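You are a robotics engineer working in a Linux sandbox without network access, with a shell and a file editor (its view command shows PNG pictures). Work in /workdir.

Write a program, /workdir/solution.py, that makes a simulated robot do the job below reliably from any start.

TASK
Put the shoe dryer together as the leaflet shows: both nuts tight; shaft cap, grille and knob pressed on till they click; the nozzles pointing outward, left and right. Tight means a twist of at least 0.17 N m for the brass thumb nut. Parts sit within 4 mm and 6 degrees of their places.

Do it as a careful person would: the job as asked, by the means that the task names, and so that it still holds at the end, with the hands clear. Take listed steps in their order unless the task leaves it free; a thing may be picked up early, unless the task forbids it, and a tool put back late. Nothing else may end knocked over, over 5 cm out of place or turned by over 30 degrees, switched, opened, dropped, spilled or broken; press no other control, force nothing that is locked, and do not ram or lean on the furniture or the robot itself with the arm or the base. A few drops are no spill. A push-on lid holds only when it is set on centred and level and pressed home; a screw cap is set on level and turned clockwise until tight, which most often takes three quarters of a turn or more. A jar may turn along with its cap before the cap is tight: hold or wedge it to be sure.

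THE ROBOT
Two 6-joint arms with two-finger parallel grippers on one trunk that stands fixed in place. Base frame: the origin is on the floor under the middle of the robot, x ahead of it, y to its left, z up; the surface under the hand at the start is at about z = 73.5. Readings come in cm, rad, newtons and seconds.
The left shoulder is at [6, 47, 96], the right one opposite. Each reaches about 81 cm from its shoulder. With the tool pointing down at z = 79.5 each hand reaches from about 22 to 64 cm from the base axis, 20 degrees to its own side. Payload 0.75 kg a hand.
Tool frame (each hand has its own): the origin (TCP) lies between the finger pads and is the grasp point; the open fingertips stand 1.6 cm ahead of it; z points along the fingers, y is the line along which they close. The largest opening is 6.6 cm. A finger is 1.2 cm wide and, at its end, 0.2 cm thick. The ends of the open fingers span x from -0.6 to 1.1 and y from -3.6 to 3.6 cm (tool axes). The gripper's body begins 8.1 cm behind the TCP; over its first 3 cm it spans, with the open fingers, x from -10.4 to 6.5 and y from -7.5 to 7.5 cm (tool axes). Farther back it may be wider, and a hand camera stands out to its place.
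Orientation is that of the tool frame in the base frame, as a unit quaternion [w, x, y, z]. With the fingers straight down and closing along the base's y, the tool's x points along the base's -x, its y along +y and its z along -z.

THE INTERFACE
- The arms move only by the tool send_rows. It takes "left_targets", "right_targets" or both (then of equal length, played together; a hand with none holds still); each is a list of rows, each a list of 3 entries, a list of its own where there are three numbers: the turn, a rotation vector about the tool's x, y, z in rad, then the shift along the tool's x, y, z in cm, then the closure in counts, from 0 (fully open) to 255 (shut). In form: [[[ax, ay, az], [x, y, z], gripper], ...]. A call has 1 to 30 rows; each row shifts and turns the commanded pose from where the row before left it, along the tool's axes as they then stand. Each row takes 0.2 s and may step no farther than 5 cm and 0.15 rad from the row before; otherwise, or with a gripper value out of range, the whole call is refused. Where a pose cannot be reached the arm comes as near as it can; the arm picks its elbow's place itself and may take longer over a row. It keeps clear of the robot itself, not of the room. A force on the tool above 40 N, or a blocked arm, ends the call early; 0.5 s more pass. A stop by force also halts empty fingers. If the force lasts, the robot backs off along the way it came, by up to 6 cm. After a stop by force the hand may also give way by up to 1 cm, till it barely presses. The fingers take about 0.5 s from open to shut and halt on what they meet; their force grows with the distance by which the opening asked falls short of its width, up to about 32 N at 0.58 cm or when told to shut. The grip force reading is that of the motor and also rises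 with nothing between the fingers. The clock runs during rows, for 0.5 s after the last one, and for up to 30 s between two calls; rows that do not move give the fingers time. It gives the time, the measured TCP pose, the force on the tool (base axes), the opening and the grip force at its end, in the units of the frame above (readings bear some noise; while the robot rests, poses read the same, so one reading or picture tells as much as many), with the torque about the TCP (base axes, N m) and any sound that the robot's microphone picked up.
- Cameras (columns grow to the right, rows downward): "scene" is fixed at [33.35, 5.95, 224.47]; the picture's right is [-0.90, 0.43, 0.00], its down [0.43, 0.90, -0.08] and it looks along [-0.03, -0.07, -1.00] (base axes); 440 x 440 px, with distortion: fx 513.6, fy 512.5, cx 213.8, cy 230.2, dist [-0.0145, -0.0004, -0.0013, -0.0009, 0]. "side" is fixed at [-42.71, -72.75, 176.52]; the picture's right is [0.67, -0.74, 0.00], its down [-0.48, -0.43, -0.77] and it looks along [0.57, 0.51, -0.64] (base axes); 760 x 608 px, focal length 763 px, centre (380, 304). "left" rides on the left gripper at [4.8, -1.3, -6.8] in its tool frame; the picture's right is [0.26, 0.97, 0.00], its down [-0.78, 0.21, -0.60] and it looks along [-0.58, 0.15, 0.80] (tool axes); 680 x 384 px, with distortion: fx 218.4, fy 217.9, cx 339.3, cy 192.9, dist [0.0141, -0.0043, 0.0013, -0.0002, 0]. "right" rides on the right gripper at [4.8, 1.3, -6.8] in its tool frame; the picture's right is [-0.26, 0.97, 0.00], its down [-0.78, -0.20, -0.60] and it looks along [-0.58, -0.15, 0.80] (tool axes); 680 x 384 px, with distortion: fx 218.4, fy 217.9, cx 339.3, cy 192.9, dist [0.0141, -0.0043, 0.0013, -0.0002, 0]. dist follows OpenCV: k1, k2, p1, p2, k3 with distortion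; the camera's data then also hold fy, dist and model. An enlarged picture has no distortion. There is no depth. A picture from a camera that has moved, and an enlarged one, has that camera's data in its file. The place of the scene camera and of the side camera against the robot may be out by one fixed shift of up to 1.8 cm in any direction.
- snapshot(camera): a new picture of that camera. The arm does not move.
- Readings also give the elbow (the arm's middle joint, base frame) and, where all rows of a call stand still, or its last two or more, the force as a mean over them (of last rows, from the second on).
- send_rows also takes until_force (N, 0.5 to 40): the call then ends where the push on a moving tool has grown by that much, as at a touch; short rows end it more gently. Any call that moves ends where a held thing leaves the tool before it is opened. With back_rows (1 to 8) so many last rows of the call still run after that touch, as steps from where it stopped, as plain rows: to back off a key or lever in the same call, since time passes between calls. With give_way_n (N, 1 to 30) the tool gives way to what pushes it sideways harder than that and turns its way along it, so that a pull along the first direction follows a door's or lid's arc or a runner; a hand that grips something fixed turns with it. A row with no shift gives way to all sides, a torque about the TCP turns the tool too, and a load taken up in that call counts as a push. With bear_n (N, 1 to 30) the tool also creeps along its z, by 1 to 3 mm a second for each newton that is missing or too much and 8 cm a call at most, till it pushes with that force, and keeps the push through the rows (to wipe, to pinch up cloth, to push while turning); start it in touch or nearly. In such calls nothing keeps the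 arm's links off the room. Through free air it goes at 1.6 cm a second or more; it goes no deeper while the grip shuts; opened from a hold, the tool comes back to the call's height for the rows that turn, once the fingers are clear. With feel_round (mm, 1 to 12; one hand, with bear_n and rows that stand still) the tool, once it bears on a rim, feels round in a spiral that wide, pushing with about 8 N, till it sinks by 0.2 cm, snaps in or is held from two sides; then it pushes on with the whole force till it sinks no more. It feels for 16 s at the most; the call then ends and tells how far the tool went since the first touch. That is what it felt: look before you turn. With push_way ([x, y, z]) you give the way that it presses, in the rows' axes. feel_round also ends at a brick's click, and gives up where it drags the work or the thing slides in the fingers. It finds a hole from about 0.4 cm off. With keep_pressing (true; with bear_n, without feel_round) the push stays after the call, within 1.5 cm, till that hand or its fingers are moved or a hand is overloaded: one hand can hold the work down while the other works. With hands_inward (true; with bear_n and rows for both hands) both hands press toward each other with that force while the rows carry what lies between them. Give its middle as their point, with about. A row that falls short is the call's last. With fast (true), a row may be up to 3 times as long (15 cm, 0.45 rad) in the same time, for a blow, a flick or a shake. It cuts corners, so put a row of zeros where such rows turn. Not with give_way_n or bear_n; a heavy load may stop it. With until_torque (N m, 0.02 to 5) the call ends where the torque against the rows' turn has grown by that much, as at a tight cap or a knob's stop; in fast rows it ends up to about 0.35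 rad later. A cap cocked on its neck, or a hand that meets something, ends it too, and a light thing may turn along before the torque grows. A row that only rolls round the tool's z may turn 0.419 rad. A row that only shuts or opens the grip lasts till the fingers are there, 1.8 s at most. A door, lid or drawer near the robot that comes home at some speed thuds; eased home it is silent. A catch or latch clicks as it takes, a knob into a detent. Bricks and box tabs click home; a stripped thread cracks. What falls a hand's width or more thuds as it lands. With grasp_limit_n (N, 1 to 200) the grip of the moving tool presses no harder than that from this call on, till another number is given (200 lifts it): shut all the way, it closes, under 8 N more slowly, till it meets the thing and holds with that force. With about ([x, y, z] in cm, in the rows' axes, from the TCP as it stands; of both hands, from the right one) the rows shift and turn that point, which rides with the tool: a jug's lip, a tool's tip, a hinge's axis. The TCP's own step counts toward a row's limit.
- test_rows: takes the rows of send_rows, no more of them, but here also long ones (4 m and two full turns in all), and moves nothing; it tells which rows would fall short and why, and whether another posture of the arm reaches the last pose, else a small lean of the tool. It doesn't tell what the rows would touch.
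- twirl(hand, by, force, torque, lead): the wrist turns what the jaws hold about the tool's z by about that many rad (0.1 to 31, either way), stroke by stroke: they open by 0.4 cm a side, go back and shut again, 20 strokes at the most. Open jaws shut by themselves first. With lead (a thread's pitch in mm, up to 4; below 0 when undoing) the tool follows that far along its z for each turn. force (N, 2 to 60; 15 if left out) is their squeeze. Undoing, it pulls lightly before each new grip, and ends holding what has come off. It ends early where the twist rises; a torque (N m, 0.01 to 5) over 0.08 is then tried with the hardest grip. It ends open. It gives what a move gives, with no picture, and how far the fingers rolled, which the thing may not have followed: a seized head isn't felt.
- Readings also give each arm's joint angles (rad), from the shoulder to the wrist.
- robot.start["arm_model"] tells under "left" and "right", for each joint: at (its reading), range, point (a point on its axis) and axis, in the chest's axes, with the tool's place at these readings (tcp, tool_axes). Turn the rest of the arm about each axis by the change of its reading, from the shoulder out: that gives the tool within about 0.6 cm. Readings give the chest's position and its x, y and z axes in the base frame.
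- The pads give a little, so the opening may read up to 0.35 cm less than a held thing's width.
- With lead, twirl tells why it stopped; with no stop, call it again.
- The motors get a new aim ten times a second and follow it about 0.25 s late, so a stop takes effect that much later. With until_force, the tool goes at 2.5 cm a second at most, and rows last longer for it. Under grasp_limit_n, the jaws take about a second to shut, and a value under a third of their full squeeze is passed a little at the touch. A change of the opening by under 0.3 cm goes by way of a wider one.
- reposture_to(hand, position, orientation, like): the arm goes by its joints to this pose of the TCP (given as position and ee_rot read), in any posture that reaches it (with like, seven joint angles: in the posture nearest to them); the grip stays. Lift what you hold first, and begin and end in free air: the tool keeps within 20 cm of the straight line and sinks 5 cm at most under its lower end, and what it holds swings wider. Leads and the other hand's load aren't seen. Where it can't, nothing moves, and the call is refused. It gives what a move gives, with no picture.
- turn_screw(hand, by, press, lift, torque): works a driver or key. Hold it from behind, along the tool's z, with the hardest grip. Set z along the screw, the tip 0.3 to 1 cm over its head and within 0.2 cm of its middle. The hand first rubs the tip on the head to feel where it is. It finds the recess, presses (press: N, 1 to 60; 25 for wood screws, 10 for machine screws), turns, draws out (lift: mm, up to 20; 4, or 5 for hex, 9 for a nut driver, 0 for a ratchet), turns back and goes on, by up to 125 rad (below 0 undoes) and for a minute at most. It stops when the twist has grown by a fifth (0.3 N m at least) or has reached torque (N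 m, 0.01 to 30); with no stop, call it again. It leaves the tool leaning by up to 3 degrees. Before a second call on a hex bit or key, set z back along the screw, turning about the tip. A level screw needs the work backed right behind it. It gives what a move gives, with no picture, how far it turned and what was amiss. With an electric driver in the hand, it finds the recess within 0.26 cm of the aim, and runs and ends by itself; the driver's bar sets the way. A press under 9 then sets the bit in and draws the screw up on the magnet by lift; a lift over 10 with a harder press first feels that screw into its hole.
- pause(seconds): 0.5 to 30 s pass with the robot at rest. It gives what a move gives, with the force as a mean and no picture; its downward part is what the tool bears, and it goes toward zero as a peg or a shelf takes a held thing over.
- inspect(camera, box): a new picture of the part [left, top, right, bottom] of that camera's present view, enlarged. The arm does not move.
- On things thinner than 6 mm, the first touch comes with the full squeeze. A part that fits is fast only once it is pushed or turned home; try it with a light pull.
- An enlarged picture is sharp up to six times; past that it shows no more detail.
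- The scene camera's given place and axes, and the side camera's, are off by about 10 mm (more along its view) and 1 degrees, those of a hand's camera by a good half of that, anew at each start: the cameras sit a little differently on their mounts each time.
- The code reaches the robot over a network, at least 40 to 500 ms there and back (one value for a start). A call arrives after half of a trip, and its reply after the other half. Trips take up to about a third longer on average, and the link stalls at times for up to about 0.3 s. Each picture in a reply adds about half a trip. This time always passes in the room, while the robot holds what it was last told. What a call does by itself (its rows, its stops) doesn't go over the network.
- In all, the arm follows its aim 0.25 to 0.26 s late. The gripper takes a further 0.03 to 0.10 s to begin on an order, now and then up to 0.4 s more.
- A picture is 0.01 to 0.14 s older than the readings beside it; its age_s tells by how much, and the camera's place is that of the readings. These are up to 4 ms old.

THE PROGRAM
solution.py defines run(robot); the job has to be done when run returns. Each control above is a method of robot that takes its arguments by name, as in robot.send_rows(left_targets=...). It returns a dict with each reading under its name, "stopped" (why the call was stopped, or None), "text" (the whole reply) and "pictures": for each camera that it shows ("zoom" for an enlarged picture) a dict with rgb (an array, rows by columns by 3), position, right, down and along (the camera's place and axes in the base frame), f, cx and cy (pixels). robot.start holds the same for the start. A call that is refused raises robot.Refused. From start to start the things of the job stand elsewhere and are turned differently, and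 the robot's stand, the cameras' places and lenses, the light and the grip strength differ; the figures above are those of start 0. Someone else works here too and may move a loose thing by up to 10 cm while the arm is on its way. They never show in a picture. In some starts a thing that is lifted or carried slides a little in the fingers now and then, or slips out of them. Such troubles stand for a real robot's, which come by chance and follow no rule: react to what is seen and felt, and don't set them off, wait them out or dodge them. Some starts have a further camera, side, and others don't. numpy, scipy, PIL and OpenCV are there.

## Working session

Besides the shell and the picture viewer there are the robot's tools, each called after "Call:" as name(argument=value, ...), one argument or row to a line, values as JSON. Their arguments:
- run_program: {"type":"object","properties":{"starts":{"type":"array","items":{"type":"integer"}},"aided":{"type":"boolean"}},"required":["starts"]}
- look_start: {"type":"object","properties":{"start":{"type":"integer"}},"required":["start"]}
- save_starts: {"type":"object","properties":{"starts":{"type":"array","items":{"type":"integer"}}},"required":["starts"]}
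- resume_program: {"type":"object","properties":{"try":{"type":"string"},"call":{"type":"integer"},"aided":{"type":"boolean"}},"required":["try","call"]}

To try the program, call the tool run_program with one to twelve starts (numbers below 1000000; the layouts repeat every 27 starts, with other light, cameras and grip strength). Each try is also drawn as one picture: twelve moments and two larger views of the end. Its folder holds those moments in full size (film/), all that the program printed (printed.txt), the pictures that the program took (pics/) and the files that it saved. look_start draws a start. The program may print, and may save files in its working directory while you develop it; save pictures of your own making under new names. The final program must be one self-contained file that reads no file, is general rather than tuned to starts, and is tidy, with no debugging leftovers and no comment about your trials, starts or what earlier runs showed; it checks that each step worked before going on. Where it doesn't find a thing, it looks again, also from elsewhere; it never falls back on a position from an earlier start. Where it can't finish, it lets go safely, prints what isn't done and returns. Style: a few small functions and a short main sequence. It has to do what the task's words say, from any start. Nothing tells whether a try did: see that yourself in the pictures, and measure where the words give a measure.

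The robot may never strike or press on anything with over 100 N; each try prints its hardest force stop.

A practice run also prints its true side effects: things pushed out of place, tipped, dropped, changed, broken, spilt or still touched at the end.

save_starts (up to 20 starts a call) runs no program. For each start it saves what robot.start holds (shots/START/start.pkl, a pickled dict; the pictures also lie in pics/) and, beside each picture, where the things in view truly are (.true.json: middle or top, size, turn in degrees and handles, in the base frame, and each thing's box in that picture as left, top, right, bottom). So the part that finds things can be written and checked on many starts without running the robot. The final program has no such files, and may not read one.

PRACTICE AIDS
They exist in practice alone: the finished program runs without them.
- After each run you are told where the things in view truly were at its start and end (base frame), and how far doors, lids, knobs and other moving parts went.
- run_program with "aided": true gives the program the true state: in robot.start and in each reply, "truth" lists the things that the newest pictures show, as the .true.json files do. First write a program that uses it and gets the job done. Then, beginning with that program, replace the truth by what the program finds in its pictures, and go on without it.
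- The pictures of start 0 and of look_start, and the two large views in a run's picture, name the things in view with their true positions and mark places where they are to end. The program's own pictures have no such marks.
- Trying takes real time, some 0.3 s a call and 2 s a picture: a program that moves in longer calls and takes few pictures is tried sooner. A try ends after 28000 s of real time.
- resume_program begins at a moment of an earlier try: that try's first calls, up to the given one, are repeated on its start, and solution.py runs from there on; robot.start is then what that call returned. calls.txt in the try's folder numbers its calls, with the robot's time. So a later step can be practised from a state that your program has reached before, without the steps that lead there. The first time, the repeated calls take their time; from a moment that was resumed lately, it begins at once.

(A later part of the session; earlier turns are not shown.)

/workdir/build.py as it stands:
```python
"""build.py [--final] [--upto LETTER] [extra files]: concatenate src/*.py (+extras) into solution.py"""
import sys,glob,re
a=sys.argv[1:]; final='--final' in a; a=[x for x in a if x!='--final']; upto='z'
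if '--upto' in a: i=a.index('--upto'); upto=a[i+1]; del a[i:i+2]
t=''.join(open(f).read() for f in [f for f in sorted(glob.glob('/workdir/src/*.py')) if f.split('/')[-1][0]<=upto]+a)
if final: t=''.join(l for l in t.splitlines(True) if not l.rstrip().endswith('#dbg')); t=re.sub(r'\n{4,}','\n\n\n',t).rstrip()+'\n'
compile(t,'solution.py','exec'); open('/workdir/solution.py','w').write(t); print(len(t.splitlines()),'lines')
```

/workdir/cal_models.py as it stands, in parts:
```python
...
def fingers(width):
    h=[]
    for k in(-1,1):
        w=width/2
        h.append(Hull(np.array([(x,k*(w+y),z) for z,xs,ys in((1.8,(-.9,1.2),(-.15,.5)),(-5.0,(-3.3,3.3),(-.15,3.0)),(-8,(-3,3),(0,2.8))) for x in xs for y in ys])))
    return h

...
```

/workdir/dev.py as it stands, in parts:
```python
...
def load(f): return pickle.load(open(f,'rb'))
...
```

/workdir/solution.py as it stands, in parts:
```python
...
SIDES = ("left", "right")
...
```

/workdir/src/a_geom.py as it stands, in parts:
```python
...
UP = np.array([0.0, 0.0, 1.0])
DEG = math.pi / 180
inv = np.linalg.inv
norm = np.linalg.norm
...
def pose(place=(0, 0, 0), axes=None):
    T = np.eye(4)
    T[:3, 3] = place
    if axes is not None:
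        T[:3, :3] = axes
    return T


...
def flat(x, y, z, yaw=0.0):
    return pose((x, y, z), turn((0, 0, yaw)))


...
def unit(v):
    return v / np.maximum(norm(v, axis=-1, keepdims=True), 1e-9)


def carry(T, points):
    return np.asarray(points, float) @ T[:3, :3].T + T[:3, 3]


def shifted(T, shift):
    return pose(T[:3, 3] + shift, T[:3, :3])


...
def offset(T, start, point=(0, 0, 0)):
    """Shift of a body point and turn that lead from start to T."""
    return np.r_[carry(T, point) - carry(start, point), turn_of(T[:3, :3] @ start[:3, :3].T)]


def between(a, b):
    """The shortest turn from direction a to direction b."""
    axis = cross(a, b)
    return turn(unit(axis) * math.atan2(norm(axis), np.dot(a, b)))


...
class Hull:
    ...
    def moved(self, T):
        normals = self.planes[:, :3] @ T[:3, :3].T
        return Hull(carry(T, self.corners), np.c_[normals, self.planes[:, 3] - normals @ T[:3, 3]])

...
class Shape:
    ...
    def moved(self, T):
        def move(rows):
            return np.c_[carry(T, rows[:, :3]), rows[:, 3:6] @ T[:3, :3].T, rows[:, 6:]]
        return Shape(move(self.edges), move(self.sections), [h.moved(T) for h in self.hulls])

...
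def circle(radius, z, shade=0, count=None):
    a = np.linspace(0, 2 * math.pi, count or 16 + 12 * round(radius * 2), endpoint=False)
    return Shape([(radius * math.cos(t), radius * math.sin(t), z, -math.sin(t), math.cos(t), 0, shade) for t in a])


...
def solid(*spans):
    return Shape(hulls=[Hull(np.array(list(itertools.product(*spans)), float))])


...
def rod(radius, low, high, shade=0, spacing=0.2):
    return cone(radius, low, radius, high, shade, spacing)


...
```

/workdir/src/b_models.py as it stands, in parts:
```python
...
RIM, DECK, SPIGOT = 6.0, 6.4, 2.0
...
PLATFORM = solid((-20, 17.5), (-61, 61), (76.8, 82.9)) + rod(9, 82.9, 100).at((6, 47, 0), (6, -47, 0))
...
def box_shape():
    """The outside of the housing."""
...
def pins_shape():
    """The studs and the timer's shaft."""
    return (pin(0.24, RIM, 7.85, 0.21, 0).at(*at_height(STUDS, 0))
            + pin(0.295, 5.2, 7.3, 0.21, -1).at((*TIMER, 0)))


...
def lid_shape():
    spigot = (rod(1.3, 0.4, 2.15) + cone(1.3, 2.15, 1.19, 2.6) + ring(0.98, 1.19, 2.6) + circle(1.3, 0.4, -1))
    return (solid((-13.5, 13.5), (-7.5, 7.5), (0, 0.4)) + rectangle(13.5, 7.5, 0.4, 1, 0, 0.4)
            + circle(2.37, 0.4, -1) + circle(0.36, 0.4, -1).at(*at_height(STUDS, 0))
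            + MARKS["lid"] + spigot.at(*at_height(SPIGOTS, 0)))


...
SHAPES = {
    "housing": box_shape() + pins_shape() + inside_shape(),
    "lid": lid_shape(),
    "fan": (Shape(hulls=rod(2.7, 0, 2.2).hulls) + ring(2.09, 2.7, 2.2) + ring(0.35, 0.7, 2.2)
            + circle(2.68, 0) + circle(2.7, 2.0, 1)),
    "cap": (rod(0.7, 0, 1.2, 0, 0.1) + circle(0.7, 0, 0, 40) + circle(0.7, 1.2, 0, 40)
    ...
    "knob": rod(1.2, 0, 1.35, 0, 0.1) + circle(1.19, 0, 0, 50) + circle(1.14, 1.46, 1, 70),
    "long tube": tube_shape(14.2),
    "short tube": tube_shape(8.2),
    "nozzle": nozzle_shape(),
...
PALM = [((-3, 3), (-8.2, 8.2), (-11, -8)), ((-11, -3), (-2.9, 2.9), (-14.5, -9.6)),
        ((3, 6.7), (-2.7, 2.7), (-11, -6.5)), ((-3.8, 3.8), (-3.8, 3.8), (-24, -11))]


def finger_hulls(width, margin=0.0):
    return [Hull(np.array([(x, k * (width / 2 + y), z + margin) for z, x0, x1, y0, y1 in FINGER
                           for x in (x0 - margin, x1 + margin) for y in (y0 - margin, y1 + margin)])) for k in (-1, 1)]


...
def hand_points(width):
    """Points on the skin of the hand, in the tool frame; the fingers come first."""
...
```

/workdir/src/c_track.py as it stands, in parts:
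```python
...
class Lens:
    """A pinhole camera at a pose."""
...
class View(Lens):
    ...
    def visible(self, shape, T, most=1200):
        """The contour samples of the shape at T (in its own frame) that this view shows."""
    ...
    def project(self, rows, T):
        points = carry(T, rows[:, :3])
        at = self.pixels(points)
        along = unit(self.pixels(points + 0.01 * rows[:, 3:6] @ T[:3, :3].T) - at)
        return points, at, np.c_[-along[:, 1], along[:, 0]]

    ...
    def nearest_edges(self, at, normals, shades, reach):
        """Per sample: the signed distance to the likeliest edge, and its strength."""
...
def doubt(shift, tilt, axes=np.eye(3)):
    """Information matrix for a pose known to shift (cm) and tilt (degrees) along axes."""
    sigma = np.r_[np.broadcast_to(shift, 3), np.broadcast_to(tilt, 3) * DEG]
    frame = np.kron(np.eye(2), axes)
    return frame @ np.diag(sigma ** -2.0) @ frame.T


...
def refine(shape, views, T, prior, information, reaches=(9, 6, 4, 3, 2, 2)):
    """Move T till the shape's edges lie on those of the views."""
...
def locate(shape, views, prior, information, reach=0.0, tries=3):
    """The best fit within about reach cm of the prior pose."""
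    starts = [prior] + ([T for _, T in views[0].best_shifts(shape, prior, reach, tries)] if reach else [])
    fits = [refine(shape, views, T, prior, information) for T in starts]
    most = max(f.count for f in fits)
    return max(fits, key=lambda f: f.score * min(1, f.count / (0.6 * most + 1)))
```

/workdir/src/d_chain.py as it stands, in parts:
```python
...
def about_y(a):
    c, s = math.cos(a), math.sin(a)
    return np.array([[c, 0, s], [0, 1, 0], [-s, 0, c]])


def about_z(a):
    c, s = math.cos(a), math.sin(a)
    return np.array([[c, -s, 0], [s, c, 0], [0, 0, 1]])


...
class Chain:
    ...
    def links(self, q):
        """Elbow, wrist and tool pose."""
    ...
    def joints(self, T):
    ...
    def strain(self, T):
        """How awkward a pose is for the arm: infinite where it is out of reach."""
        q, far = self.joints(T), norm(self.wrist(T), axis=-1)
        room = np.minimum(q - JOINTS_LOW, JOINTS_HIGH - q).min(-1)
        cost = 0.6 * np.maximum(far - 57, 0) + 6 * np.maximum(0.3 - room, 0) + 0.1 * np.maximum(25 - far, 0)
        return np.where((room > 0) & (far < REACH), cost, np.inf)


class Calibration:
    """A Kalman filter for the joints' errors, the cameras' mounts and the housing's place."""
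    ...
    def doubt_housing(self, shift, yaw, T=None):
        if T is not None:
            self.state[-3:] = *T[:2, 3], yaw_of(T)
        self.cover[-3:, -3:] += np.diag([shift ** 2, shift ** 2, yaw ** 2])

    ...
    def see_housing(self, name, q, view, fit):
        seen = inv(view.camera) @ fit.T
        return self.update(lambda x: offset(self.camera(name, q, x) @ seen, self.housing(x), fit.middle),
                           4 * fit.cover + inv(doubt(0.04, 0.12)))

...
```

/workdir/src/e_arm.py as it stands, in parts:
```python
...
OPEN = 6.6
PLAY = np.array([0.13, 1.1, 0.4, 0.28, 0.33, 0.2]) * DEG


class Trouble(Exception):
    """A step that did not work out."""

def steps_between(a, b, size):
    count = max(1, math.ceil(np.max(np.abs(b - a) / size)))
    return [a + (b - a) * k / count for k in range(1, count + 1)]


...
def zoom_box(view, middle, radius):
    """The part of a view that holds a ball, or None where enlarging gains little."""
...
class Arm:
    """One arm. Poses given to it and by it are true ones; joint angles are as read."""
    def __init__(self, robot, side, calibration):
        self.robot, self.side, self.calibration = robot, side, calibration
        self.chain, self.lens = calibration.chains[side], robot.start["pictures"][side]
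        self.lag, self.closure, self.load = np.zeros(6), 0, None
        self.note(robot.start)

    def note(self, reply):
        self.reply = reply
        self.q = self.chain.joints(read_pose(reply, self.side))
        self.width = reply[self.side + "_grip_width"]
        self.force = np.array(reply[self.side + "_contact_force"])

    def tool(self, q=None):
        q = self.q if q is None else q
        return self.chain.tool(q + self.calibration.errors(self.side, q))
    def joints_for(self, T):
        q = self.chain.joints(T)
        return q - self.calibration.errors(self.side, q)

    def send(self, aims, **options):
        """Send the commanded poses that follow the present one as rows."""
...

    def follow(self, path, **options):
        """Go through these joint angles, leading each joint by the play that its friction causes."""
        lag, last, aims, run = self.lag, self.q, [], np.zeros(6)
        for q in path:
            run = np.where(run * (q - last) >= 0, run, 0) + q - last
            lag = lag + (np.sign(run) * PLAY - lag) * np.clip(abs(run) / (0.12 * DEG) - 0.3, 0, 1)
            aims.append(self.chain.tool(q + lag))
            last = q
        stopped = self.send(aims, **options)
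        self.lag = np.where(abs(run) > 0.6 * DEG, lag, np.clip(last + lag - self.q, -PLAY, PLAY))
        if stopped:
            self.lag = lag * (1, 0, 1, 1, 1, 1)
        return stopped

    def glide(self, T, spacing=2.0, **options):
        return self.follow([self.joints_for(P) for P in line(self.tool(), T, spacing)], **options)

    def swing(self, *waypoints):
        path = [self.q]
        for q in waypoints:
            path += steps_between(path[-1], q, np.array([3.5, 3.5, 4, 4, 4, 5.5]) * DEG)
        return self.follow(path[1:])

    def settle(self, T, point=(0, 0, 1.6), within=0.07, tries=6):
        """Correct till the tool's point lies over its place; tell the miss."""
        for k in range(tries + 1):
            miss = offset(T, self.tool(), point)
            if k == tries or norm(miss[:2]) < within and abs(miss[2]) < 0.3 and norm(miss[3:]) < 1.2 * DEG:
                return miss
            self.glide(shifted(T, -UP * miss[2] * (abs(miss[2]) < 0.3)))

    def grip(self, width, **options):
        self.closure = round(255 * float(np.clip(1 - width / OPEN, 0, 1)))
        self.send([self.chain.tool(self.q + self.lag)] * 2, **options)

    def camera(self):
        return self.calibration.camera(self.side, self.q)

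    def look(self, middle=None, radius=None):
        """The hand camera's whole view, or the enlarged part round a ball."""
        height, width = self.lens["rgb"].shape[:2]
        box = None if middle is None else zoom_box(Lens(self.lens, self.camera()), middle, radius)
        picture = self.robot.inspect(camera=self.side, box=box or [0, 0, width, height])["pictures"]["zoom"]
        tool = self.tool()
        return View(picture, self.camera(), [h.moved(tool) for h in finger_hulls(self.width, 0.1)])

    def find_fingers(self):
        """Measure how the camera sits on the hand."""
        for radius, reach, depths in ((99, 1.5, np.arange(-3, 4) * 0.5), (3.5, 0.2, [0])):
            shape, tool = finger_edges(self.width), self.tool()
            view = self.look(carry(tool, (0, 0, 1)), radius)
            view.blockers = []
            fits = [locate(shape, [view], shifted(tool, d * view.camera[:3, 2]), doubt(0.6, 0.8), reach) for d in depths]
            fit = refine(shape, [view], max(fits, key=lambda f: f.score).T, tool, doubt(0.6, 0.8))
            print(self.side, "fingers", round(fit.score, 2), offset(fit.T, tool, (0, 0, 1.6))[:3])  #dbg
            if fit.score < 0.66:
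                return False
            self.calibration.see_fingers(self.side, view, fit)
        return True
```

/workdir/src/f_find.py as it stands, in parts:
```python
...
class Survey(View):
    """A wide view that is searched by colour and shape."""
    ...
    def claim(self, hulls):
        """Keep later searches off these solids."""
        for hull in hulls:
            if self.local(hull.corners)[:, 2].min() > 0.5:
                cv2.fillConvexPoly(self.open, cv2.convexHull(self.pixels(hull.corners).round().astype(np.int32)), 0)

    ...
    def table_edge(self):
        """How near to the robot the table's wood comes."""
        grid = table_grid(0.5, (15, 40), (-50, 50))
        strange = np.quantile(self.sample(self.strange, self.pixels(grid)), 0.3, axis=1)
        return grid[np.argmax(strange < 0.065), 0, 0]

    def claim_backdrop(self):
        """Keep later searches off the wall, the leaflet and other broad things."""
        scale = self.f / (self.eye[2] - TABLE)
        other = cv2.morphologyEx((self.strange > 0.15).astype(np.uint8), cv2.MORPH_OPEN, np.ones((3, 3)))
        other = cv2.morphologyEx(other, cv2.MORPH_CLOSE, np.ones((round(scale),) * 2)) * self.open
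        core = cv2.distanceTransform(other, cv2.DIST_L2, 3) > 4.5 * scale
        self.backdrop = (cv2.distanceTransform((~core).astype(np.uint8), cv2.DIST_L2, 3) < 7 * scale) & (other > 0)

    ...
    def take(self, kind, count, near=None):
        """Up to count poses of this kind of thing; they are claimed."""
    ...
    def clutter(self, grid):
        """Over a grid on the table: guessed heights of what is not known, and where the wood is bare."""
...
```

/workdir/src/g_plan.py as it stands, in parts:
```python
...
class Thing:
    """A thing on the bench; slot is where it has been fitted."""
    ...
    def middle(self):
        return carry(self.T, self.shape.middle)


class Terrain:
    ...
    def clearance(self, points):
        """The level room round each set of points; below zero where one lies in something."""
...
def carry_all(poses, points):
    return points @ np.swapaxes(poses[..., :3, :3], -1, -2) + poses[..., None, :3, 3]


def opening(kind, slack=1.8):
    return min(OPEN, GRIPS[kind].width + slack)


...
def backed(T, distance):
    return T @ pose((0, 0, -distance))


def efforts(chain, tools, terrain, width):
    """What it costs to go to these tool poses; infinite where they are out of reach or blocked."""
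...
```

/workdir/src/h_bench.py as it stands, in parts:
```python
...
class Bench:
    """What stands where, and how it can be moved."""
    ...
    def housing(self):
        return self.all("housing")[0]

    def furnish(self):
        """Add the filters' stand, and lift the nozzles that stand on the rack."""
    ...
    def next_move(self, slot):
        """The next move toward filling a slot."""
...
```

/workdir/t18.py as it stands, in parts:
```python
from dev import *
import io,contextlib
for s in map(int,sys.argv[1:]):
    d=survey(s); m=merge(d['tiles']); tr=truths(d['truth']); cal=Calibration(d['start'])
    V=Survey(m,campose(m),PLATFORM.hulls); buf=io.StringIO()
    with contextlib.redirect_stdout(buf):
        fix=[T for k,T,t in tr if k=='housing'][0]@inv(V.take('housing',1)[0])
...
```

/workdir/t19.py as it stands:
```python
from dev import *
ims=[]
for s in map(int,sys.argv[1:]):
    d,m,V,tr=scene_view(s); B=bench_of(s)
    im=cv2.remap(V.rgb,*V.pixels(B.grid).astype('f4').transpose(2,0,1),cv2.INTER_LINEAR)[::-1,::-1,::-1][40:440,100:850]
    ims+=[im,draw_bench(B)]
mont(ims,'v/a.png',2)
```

```bash
cd /workdir && export OMP_NUM_THREADS=1
python - <<'E'
t=open('src/e_arm.py').read()
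a=t.index('    def follow('); b=t.index('    def glide(')
t=t[:a]+'''    def play(self, q):
        """How far each joint's aim has to lead before friction lets it follow."""
        return np.array([0.15, 0.25 + 0.017 * norm(self.chain.links(q)[1][:2] - self.chain.shoulder[:2]),
                         0.45, 0.28, 0.33, 0.2]) * DEG

    def follow(self, path, **options):
        """Go through these joint angles, leading each joint by its play."""
        lag, last, run, aims = self.lag, self.q, np.zeros(6), [self.chain.tool(self.q + self.lag)]
        for q in path:
            run, play = np.where(run * (q - last) >= 0, run, 0) + q - last, self.play(q)
            lag = lag.clip(-play, play)
            lag = lag + (np.sign(run) * play - lag) * np.clip(abs(run) / (0.12 * DEG) - 0.3, 0, 1)
            aims.append(self.chain.tool(q + lag))
            last = q
        stopped = self.send(aims[1:], **options)
        if stopped:
            way = unit(aims[-1][:3, 3] - aims[-2][:3, 3])
            here = self.chain.tool(self.q)[:3, 3]
            aim = min(aims[1:], key=lambda T: norm(T[:3, 3] - here))
            self.lag = self.chain.joints(shifted(aim, way * (way @ (here - aim[:3, 3])))) - self.q
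        elif options:
            self.lag = last + lag - self.q
        else:
            self.lag = np.where(abs(run) > 0.6 * DEG, lag, np.clip(last + lag - self.q, -play, play))
        return stopped

'''+t[b:]
t=t.replace('''PLAY = np.array([0.13, 1.1, 0.4, 0.28, 0.33, 0.2]) * DEG
''','''STRIDE = np.array([3.5, 3.5, 4, 4, 4, 5.5]) * DEG
''')
a=t.index('    def swing('); b=t.index('    def settle(')
t=t[:a]+'''    def swing(self, T):
        return self.follow(steps_between(self.q, self.joints_for(T), STRIDE))

    def ease(self, T, force):
        """Go straight to T unless something holds the tool back; tell how far is left."""
        for _ in range(3):
            before = norm((T - self.tool())[:3, 3])
            stopped = self.glide(T, 0.5, until_force=force)
            left = norm((T - self.tool())[:3, 3])
            print("   ease", round(before, 2), "left", round(left, 2), self.force, str(stopped)[:40])  #dbg
            if not stopped or left < 0.12 or before - left < 0.25:
                break
        return left

'''+t[b:]
t=t.replace('''        self.lag, self.closure, self.load = np.zeros(6), 0, None
''','''        self.lag, self.closure, self.load, self.held = np.zeros(6), 0, None, None
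''').replace('''        self.force = np.array(reply[self.side + "_contact_force"])
''','''        self.force = np.array(reply[self.side + "_contact_force"])
        if self.load:
            self.load.T = self.tool() @ self.held
''')
t=t.replace('''    def camera(self):''','''    def hulls(self):
        """Solids that stand for the hand and the arm."""
        elbow, wrist, _ = self.chain.links(self.q)
        hulls = [hull.moved(self.tool()) for hull in finger_hulls(self.width, 0.5) + PALM_HULLS]
        for a, b in ((self.chain.shoulder, elbow), (elbow, wrist)):
            hulls += rod(5, -4, norm(b - a) + 4).moved(pose(a, between(UP, b - a))).hulls
        return hulls

    def camera(self):''')
a=t.index('    def look('); b=t.index('    def find_fingers')
t=t[:a]+'''    def look(self, middle=None, radius=None, kind=View):
        """The hand camera's whole view, or the enlarged part round a ball."""
        height, width = self.lens["rgb"].shape[:2]
        box = None if middle is None else zoom_box(Lens(self.lens, self.camera()), middle, radius)
        picture = self.robot.inspect(camera=self.side, box=box or [0, 0, width, height])["pictures"]["zoom"]
        return kind(picture, self.camera(), [hull.moved(self.tool()) for hull in finger_hulls(self.width, 0.1)])

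'''+t[b:]
open('src/e_arm.py','w').write(t)
t=open('src/b_models.py').read()
t=t.replace('''(-24, -11))]
''','''(-24, -11))]
PALM_HULLS = [solid(*spans).hulls[0] for spans in PALM]
''')
t=t.replace('''    "lid": lid_shape(),
''','''    "closed housing": box_shape() + pins_shape() + lid_shape().at((0, 0, RIM)),
    "lid": lid_shape(),
''')
open('src/b_models.py','w').write(t)
E
cat > src/i_cell.py <<'E'


# ---------------------------------------------------------------- looking round and getting about

def mosaic(robot, name):
    """A fixed camera's view at three times its size, put together from enlarged parts."""
    height, width = robot.start["pictures"][name]["rgb"].shape[:2]
    w, h = width // 3 + 2, height // 3 + 2
    tiles = [robot.inspect(camera=name, box=[u, v, u + w, v + h])["pictures"]["zoom"]
             for u in (0, (width - w) // 2, width - w) for v in (0, (height - h) // 2, height - h)]
    whole = dict(tiles[0], rgb=np.zeros((3 * height, 3 * width, 3), np.uint8), f=3 * robot.start["pictures"][name]["f"])
    whole["cx"], whole["cy"] = (tiles[0][c] * whole["f"] / tiles[0]["f"] for c in ("cx", "cy"))
    for tile in tiles:
        k = whole["f"] / tile["f"]
        place = np.array([[k, 0, whole["cx"] - k * tile["cx"]], [0, k, whole["cy"] - k * tile["cy"]]])
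        cv2.warpAffine(tile["rgb"], place, (3 * width, 3 * height), whole["rgb"], cv2.INTER_LINEAR, cv2.BORDER_TRANSPARENT)
    return whole


def gazes(target, distances):
    """Tool poses that point at a place from above."""
    return np.array([pose(target, about_z(way * DEG) @ about_y(lean * DEG) @ about_z(spin * DEG) @ DOWNWARD) @ pose((0, 0, -far))
                     for far in distances for lean in (0, 15, 30, 45) for way in range(0, 360 if lean else 1, 30)
                     for spin in range(0, 360, 30)])


class Cell:
    """The robot at its bench."""

    def __init__(self, robot):
        self.robot, self.calibration = robot, Calibration(robot.start)
        self.arms = {side: Arm(robot, side, self.calibration) for side in SIDES}
        self.bench, self.busy = Bench(self.calibration.chains), None

    def rest_pose(self, arm):
        return pose((24, math.copysign(66, arm.chain.shoulder[1]), 106), DOWNWARD)

    def use(self, side):
        """Hand out one arm, with the other out of its way; with no side, both are."""
        if self.busy not in (None, side):
            self.travel(self.arms[self.busy], self.rest_pose(self.arms[self.busy]))
        self.busy = side
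        return self.arms.get(side)

    def rising(self, arm, T, height):
        """Joint angles from T upward, drawn in where the arm's reach ends."""
        path = []
        for rise in np.arange(2, height + 1, 2):
            P = shifted(T, rise * UP)
            wrist = arm.chain.wrist(P)
            most = math.sqrt(max(58.5, norm(arm.chain.wrist(T))) ** 2 - wrist[2] ** 2)
            path.append(arm.joints_for(shifted(P, np.r_[wrist[:2] * min(0, most / norm(wrist[:2]) - 1), 0])))
        return path

    def travel(self, arm, T):
        """Go to T up, across and down, by the roomiest way."""
        terrain = self.bench.terrain(arm.load)
        points = hand_points(round(arm.width, 1))
        if arm.load:
            points = np.r_[points, carry(arm.held, np.r_[arm.load.shape.corners, arm.load.shape.edges[::6, :3]])]

        def risk(path, spare):
            if not path:
                return 0
            room = terrain.clearance(carry_all(np.array([arm.tool(q) for q in path]), points) - spare * UP)
            return np.where(room < 0, 50, 1 / (room + 0.2) - 0.26).sum() + 0.03 * len(path)

        ups, downs = ([[q] + self.rising(arm, P, h) for h in (0, 4, 8, 12, 18, 24)]
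                      for q, P in ((arm.q, arm.tool()), (arm.joints_for(T), T)))
        ups, downs = ([(risk(path[1:], 0), path) for path in paths] for paths in (ups, downs))
        ways = []
        for (up_risk, up), (down_risk, down) in itertools.product(ups, downs):
            across = steps_between(up[-1], down[-1], STRIDE)
            ways.append((up_risk + down_risk + risk(up[-1:] + across, 2.5), up[1:] + across + down[-2::-1]))
        cost, path = min(ways, key=lambda way: way[0])
        print("  travel", arm.side, T[:3, 3], "risk", round(cost, 1), len(path))  #dbg
        stopped = arm.follow(path)
        if stopped:
            raise Trouble(f"the {arm.side} arm was stopped: {stopped}")

    def screened(self, view, *without):
        """The view, knowing what else stands in it."""
        view.blockers += [hull for thing in self.bench.things if thing not in without for hull in thing.hulls()]
        return view

    def shift_housing(self, T):
        """Take T as the housing's pose; what is fitted goes with it."""
        change = T @ inv(self.bench.housing.T)
        for thing in self.bench.things:
            if thing.slot or thing.kind == "housing":
                thing.T = change @ thing.T

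    def landmark(self, view):
        """The shape that the housing shows by now, and the view to see it in."""
        lid = [thing for thing in self.bench.all("lid") if thing.slot]
        return SHAPES["closed housing" if lid else "housing"], self.screened(view, self.bench.housing, *lid)

    def sight_housing(self, arm, reach):
        """Improve the calibration and the housing's place from the hand camera's view."""
        shape, view = self.landmark(arm.look())
        T, unsure = self.bench.housing.T, doubt(0.3 + reach / 3, 0.5 + reach / 2)
        fits = [locate(shape, [view], T @ flat(0, 0, 0, yaw * DEG), unsure, reach) for yaw in ([0, -6, 6] if reach > 3 else [0])]
        fit = max(fits, key=lambda fit: fit.score)
        print("  housing", round(fit.score, 2), fit.count, offset(fit.T, T)[:3], offset(fit.T, T)[3:] / DEG)  #dbg
        show(view, (shape, fit.T))  #dbg
        if fit.score < 0.3 or fit.count < 100:
            return False
        self.calibration.see_housing(arm.side, arm.q, view, fit)
        self.shift_housing(self.calibration.housing())
        arm.note(arm.reply)
        return True

    def study_housing(self, side, views, reach):
        """Look at the housing in postures that differ widely."""
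        arm, tools = self.use(side), gazes(carry(self.bench.housing.T, (0, 0, 4)), (20, 25))
        cost = efforts(arm.chain, tools + pose(-6 * UP) - np.eye(4), self.bench.terrain(), OPEN) + arm.chain.strain(tools)
        spins = arm.chain.joints(tools)[:, 5]
        cost += 0.5 * abs(spins - arm.q[5])
        for _ in range(views + 3):
            best = cost.argmin()
            self.travel(arm, tools[best])
            cost += 3 * np.exp(-((spins - spins[best]) / 0.9) ** 2)
            if self.sight_housing(arm, reach):
                views, reach = views - 1, min(reach, 3)
                if not views:
                    return
        raise Trouble(f"the {side} hand's camera does not find the housing")

    def overview(self, picture):
        view = Survey(picture, self.calibration.camera("scene"), PLATFORM.hulls + [h for a in self.arms.values() for h in a.hulls()])
        view.edge = view.table_edge()
        return view

    def survey(self):
        """Calibrate both arms and find everything."""
        bench, calibration = self.bench, self.calibration
        for arm in self.arms.values():
            arm.swing(shifted(arm.tool(), 6 * UP))
            arm.swing(self.rest_pose(arm))
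            arm.find_fingers()
        picture = mosaic(self.robot, "scene")
        view = self.overview(picture)
        T, = view.take("housing", 1)
        calibration.doubt_housing(0, 0, T)
        view.blockers = []
        calibration.see_housing("scene", None, view, refine(SHAPES["housing"], [view], T, T, doubt(1, 1)))
        bench.things = [Thing("housing", T)]
        for side in reversed(SIDES):
            self.study_housing(side, 2, 9)
        view = self.overview(picture)
        view.claim(bench.housing.hulls())
        for kind in list(KINDS)[1:]:
            bench.things += [Thing(kind, T) for T in view.take(kind, KINDS[kind].count)]
            if kind == "lid":
                view.claim_backdrop()
        bench.furnish()
        view.claim([hull for stand in bench.all("stand") for hull in stand.hulls()])
        bench.ground, bench.table = view.clutter(bench.grid)
E
cat > src/j_hands.py <<'E'


# ---------------------------------------------------------------- picking up and putting on

ROUND = ("fan", "cap", "pot", "nut", "grille", "knob", "long tube", "short tube")


def unspun(kind, T, like):
    """A round thing's pose T, turned about its axis to be nearest to another."""
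    return pose(T[:3, 3], between(like[:3, 2], T[:3, 2]) @ like[:3, :3]) if kind in ROUND else T


def hover_over(thing, tool):
    """The tool drawn back till its fingertips are clear of the thing."""
    return backed(tool, 3.6 - carry(inv(tool) @ thing.T, thing.shape.corners)[:, 2].min())


def track(cell, arm, thing, reach):
    """Measure a standing thing's pose from close by."""
    view = cell.screened(arm.look(thing.middle(), thing.shape.radius + reach), thing)
    tilt = 8 if thing.kind == "nozzle" else 0.7
    fit = locate(thing.shape, [view], thing.T, doubt((2, 2, 0.25), (tilt, tilt, 15)), reach)
    print("  track", thing.kind, round(fit.score, 2), fit.count, offset(fit.T, thing.T)[:3], offset(fit.T, thing.T)[3:] / DEG)  #dbg
    show(view, (thing.shape, fit.T))  #dbg
    if fit.score < 0.35 or fit.count < 40:
        return False
    thing.T = unspun(thing.kind, fit.T, thing.T)
    return True


def check_hold(cell, arm, view=None, reach=0.6):
    """Measure how the load sits in the fingers."""
    thing = arm.load
    if arm.width < GRIPS[thing.kind].width - 0.6:
        arm.load = None
        raise Trouble(f"the {thing.kind} is not in the fingers")
    view = view or arm.look(thing.middle(), thing.shape.radius + 0.6)
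    fit = locate(thing.shape, [view], thing.T, doubt((0.4, 0.15, 0.3), (2, 5, 3), arm.tool()[:3, :3]), reach)
    print("  hold", round(fit.score, 2), fit.count, arm.width, offset(inv(arm.tool()) @ fit.T, arm.held) * np.r_[1, 1, 1, [1 / DEG] * 3])  #dbg
    show(view, (thing.shape, fit.T))  #dbg
    if fit.score > 0.3:
        thing.T = unspun(thing.kind, fit.T, thing.T)
        arm.held = inv(arm.tool()) @ thing.T


def pick(cell, move):
    arm, thing = cell.use(move.side), move.thing
    grip = inv(thing.T) @ move.pick
    arm.closure = closure_for(opening(thing.kind))
    cell.travel(arm, shifted(hover_over(thing, move.pick), UP))
    for reach in (2.0, 0.6):
        if not track(cell, arm, thing, reach):
            raise Trouble(f"the {thing.kind} is not where it was")
        arm.glide(hover_over(thing, thing.T @ grip))
    arm.glide(backed(thing.T @ grip, 1.0), 1.0)
    arm.ease(thing.T @ grip, 8)
    print("  at pick", offset(arm.tool(), thing.T @ grip)[:3])  #dbg
    arm.grip(0)
    arm.load, arm.held = thing, inv(arm.tool()) @ thing.T
    arm.follow(cell.rising(arm, arm.tool(), 4))
    check_hold(cell, arm)
    return arm


def tool_for(cell, arm, goal):
    """The tool's pose that brings the load to the goal, in the handiest of its like turns."""
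    kind = arm.load.kind
    turns = range(0, 360, 6) if kind in ROUND else [0, 180] if kind == "filter" else [0]
    tools = np.array([goal @ flat(0, 0, 0, a * DEG) @ inv(arm.held) for a in turns])
    cost = efforts(arm.chain, tools, cell.bench.terrain(arm.load), opening(kind, 0.9))
    return tools[np.argmin(np.where(np.isfinite(cost), cost, 99 + norm(arm.chain.wrist(tools), axis=1)))]


def sight_seat(cell, arm, slot, goal):
    """The slot's pose and the load's, measured in one enlarged view."""
    rim = shifted(goal, UP * (slot.rim - slot.place[2, 3]))[:3, 3]
    view = arm.look((rim + arm.load.middle()) / 2, arm.load.shape.radius + 1.5 + norm(rim - arm.load.middle()) / 2)
    check_hold(cell, arm, view, 0.3)
    if slot.kind == "nozzle":
        base = min((t for t in cell.bench.things if t.slot and "tube" in t.kind), key=lambda t: norm(t.T[:2, 3] - goal[:2, 3]))
        shape, view, unsure = base.shape, cell.screened(view, base), doubt((0.3, 0.3, 0.05), 0.7)
    else:
        base, (shape, view), unsure = cell.bench.housing, cell.landmark(view), doubt((0.15, 0.15, 0.05), 0.2)
    fit = locate(shape, [view], base.T, unsure, 0.3)
    seen = unspun(base.kind, fit.T, base.T) @ inv(base.T) @ goal if fit.score > 0.3 else goal
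    print("  seat", round(fit.score, 2), fit.count, offset(seen, goal)[:3], "load off", offset(arm.load.T, seen) * np.r_[1, 1, 1, [1 / DEG] * 3])  #dbg
    show(view, (shape, fit.T))  #dbg
    return seen


def let_go(arm):
    thing, arm.load = arm.load, None
    arm.grip(opening(thing.kind, 1.0))
    arm.glide(hover_over(thing, arm.tool()), 1.0)


def put_down(cell, arm, goal):
    tool = tool_for(cell, arm, goal)
    cell.travel(arm, shifted(tool, 3 * UP))
    goal = tool @ arm.held
    check_hold(cell, arm)
    arm.ease(shifted(goal @ inv(arm.held), -0.5 * UP), 4)
    let_go(arm)
E
python - <<'E'
t=open('/workdir/src/e_arm.py').read()
t=t.replace('''        self.closure = round(255 * float(np.clip(1 - width / OPEN, 0, 1)))
''','''        self.closure = closure_for(width)
''').replace('''def steps_between(''','''def closure_for(width):
    return round(255 * float(np.clip(1 - width / OPEN, 0, 1)))


def steps_between(''')
open('/workdir/src/e_arm.py','w').write(t)
E
cat > exp/common.py <<'E'


import pickle,sys,os
np.set_printoptions(precision=2,suppress=True,linewidth=200)
SHOWN=[0]
def show(view,*fits):
    im=(255*(view.rgb[:,:,::-1]/255.)**0.7).astype('u1').copy()
    for shape,T in fits:
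        rows=view.visible(shape,T,3000)
        if len(rows):
            _,at,n=view.project(rows,T); d,s=view.nearest_edges(at,n,rows[:,6],3)
            for a,dd,ss in zip(at,d,s): cv2.circle(im,tuple(np.round(a*4).astype(int)),3,(0,255,0) if abs(dd)<1.5 and ss>.25 else (0,0,255),-1,cv2.LINE_AA,2)
    os.makedirs('o',exist_ok=True); cv2.imwrite('o/%03d.jpg'%SHOWN[0],im); print('     [o%03d]'%SHOWN[0]); SHOWN[0]+=1
class Counted:
    def __init__(s,robot,n=0): s.r,s.n,s.start,s.Refused=robot,n,robot.start,robot.Refused
    def __getattr__(s,k):
        f=getattr(s.r,k)
        def g(**kw):
            s.n+=1; r=f(**kw); s.last=r
            for l in r['text'].splitlines():
                if any(w in l.lower() for w in('sound','click','heard','thud','short','crack')): print('    TEXT',s.n,l[:300])
            return r
        return g
def save(cell,tag):
    b=cell.bench; slots=[s for v in SLOTS.values() for s in v]
    st=dict(n=cell.robot.n,start=cell.robot.start,cal=(cell.calibration.state,cell.calibration.cover),busy=cell.busy,ground=b.ground,table=b.table,
      things=[(t.kind,t.T,[i for i,s in enumerate(slots) if s is t.slot]) for t in b.things],
      arms={s:(a.lag,a.closure,b.things.index(a.load) if a.load else None,a.held,a.reply) for s,a in cell.arms.items()})
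    import gzip; pickle.dump(st,gzip.open(f'st_{tag}.pkl','wb',1)); print('== saved',tag,'call',cell.robot.n,flush=True)
def restore(robot,f):
    import gzip; st=pickle.load(gzip.open(f)); robot=Counted(robot,st['n']); robot.start=st['start']; cell=Cell(robot); b=cell.bench; slots=[s for v in SLOTS.values() for s in v]
    cell.calibration.state,cell.calibration.cover=st['cal']; cell.busy,b.ground,b.table=st['busy'],st['ground'],st['table']
    for k,T,i in st['things']: b.things.append(Thing(k,T)); b.things[-1].slot=slots[i[0]] if i else None
    for s,(lag,cl,ld,held,reply) in st['arms'].items():
        a=cell.arms[s]; a.lag,a.closure,a.load,a.held=lag,cl,None if ld is None else b.things[ld],held; a.note(reply)
    return cell
def logged(f):
    def run(robot):
        sys.stdout=open('log.txt','w',buffering=1)
        try: f(robot)
        except Exception:
            import traceback; traceback.print_exc(file=sys.stdout)
        finally: sys.stdout.close(); sys.stdout=sys.__stdout__
    return run
E
cat > exp/e4.py <<'E'
def seat(cell,arm,slot):
    goal=cell.bench.housing.T@slot.place; lift=slot.rim-slot.place[2,3]
    tool=tool_for(cell,arm,goal); cell.travel(arm,shifted(tool,UP*(lift+3))); save(cell,'hover_'+slot.kind)
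    cell.sight_housing(arm,1.0)
    goal=unspun(slot.kind,cell.bench.housing.T@slot.place,tool@arm.held) if slot.kind!='filter' else min((cell.bench.housing.T@slot.place@flat(0,0,0,a) for a in(0,math.pi)),key=lambda T:norm(T-tool@arm.held))
    for h in (1.2,0.4):
        goal=sight_seat(cell,arm,slot,goal)
        arm.glide(shifted(goal,UP*(lift+h))@inv(arm.held),0.7)
    goal=sight_seat(cell,arm,slot,goal)
    print('  settle',arm.settle(shifted(goal,UP*(lift+.3))@inv(arm.held),arm.held[:3,3]))
    goal=sight_seat(cell,arm,slot,goal)
    arm.ease(shifted(goal,-UP*.5)@inv(arm.held),6)
    sight_seat(cell,arm,slot,goal)
    if slot.kind in('cap','grille','knob'):
        arm.glide(shifted(arm.tool(),-UP*1.5),.3,until_force=25); print(arm.reply['text']); sight_seat(cell,arm,slot,goal)
    thing=arm.load; let_go(arm); thing.slot=slot; track(cell,arm,thing,.5); print('  FINAL',offset(thing.T,goal)[:3]); thing.T=goal
@logged
def run(robot):
    cell=Cell(Counted(robot)); cell.survey(); save(cell,'survey')
    for name in('fan','cap','filter','pot'):
        for k,slot in enumerate(SLOTS[name]):
            m=cell.bench.next_move(slot); print('MOVE',m.thing.kind,m.side,m.final,m.cost,m.pick[:3,3],m.pick[:3,2])
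            arm=pick(cell,m); seat(cell,arm,slot); save(cell,name+str(k))
E
python build.py exp/common.py exp/e4.py
```

```text
1726 lines
```

Call:
run_program(
  starts=[19],
)

```text
start 19: the program ran to its end; ended at 254 s after 144 calls; force stops 0; side effects: none; picture: runs/013_start19/film.png
truly, at the start (base frame, cm): dryer housing middle [39.0, 6.5, 77.5], turned -90.0 degrees; yellow fan wheel middle [22.0, 19.4, 74.6], turned 95.0 degrees; blue filter middle [23.8, 40.2, 76.5], turned 3.0 degrees; green charcoal pot middle [22.0, 50.1, 75.6], turned 126.0 degrees; blue filter middle [24.0, 35.8, 76.5], turned 3.0 degrees; green charcoal pot middle [54.5, 6.5, 75.6], turned -73.0 degrees; dryer lid middle [42.3, 38.9, 74.8], turned -71.0 degrees; long air tube middle [50.2, -23.3, 80.6], turned 29.0 degrees; orange nozzle middle [53.0, -17.9, 75.0], turned -11.0 degrees; long air tube middle [21.3, -23.0, 80.6], turned 34.0 degrees; orange nozzle middle [37.3, -18.6, 77.9], turned 176.0 degrees; short air tube middle [28.6, -30.4, 77.6], turned -152.0 degrees; orange nozzle middle [36.8, -25.6, 77.9], turned 176.0 degrees; short air tube middle [56.2, -10.5, 77.6], turned -103.0 degrees; orange nozzle middle [46.2, -39.9, 77.1], turned -20.0 degrees; red shaft cap middle [20.3, -5.8, 74.2], turned 94.0 degrees
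truly, at the end (base frame, cm): dryer housing middle [39.0, 6.5, 77.5], turned -90.0 degrees; yellow fan wheel middle [40.6, 5.1, 77.4], turned -118.0 degrees; blue filter middle [39.1, 10.6, 76.7], turned 180.0 degrees; green charcoal pot middle [22.0, 50.1, 75.6], turned 126.0 degrees; blue filter middle [38.8, 2.2, 78.4], turned 176.0 degrees; green charcoal pot middle [54.5, 6.5, 75.6], turned -73.0 degrees; dryer lid middle [42.3, 38.9, 74.8], turned -71.0 degrees; long air tube middle [50.2, -23.3, 80.6], turned 29.0 degrees; orange nozzle middle [53.0, -17.9, 75.0], turned -11.0 degrees; long air tube middle [21.3, -23.0, 80.6], turned 34.0 degrees; orange nozzle middle [37.3, -18.6, 77.9], turned 176.0 degrees; short air tube middle [28.6, -30.4, 77.6], turned -152.0 degrees; orange nozzle middle [36.8, -25.6, 77.9], turned 176.0 degrees; short air tube middle [56.2, -10.5, 77.6], turned -103.0 degrees; orange nozzle middle [46.2, -39.9, 77.1], turned -20.0 degrees; red shaft cap middle [41.2, 12.8, 75.0], turned -17.0 degrees
```

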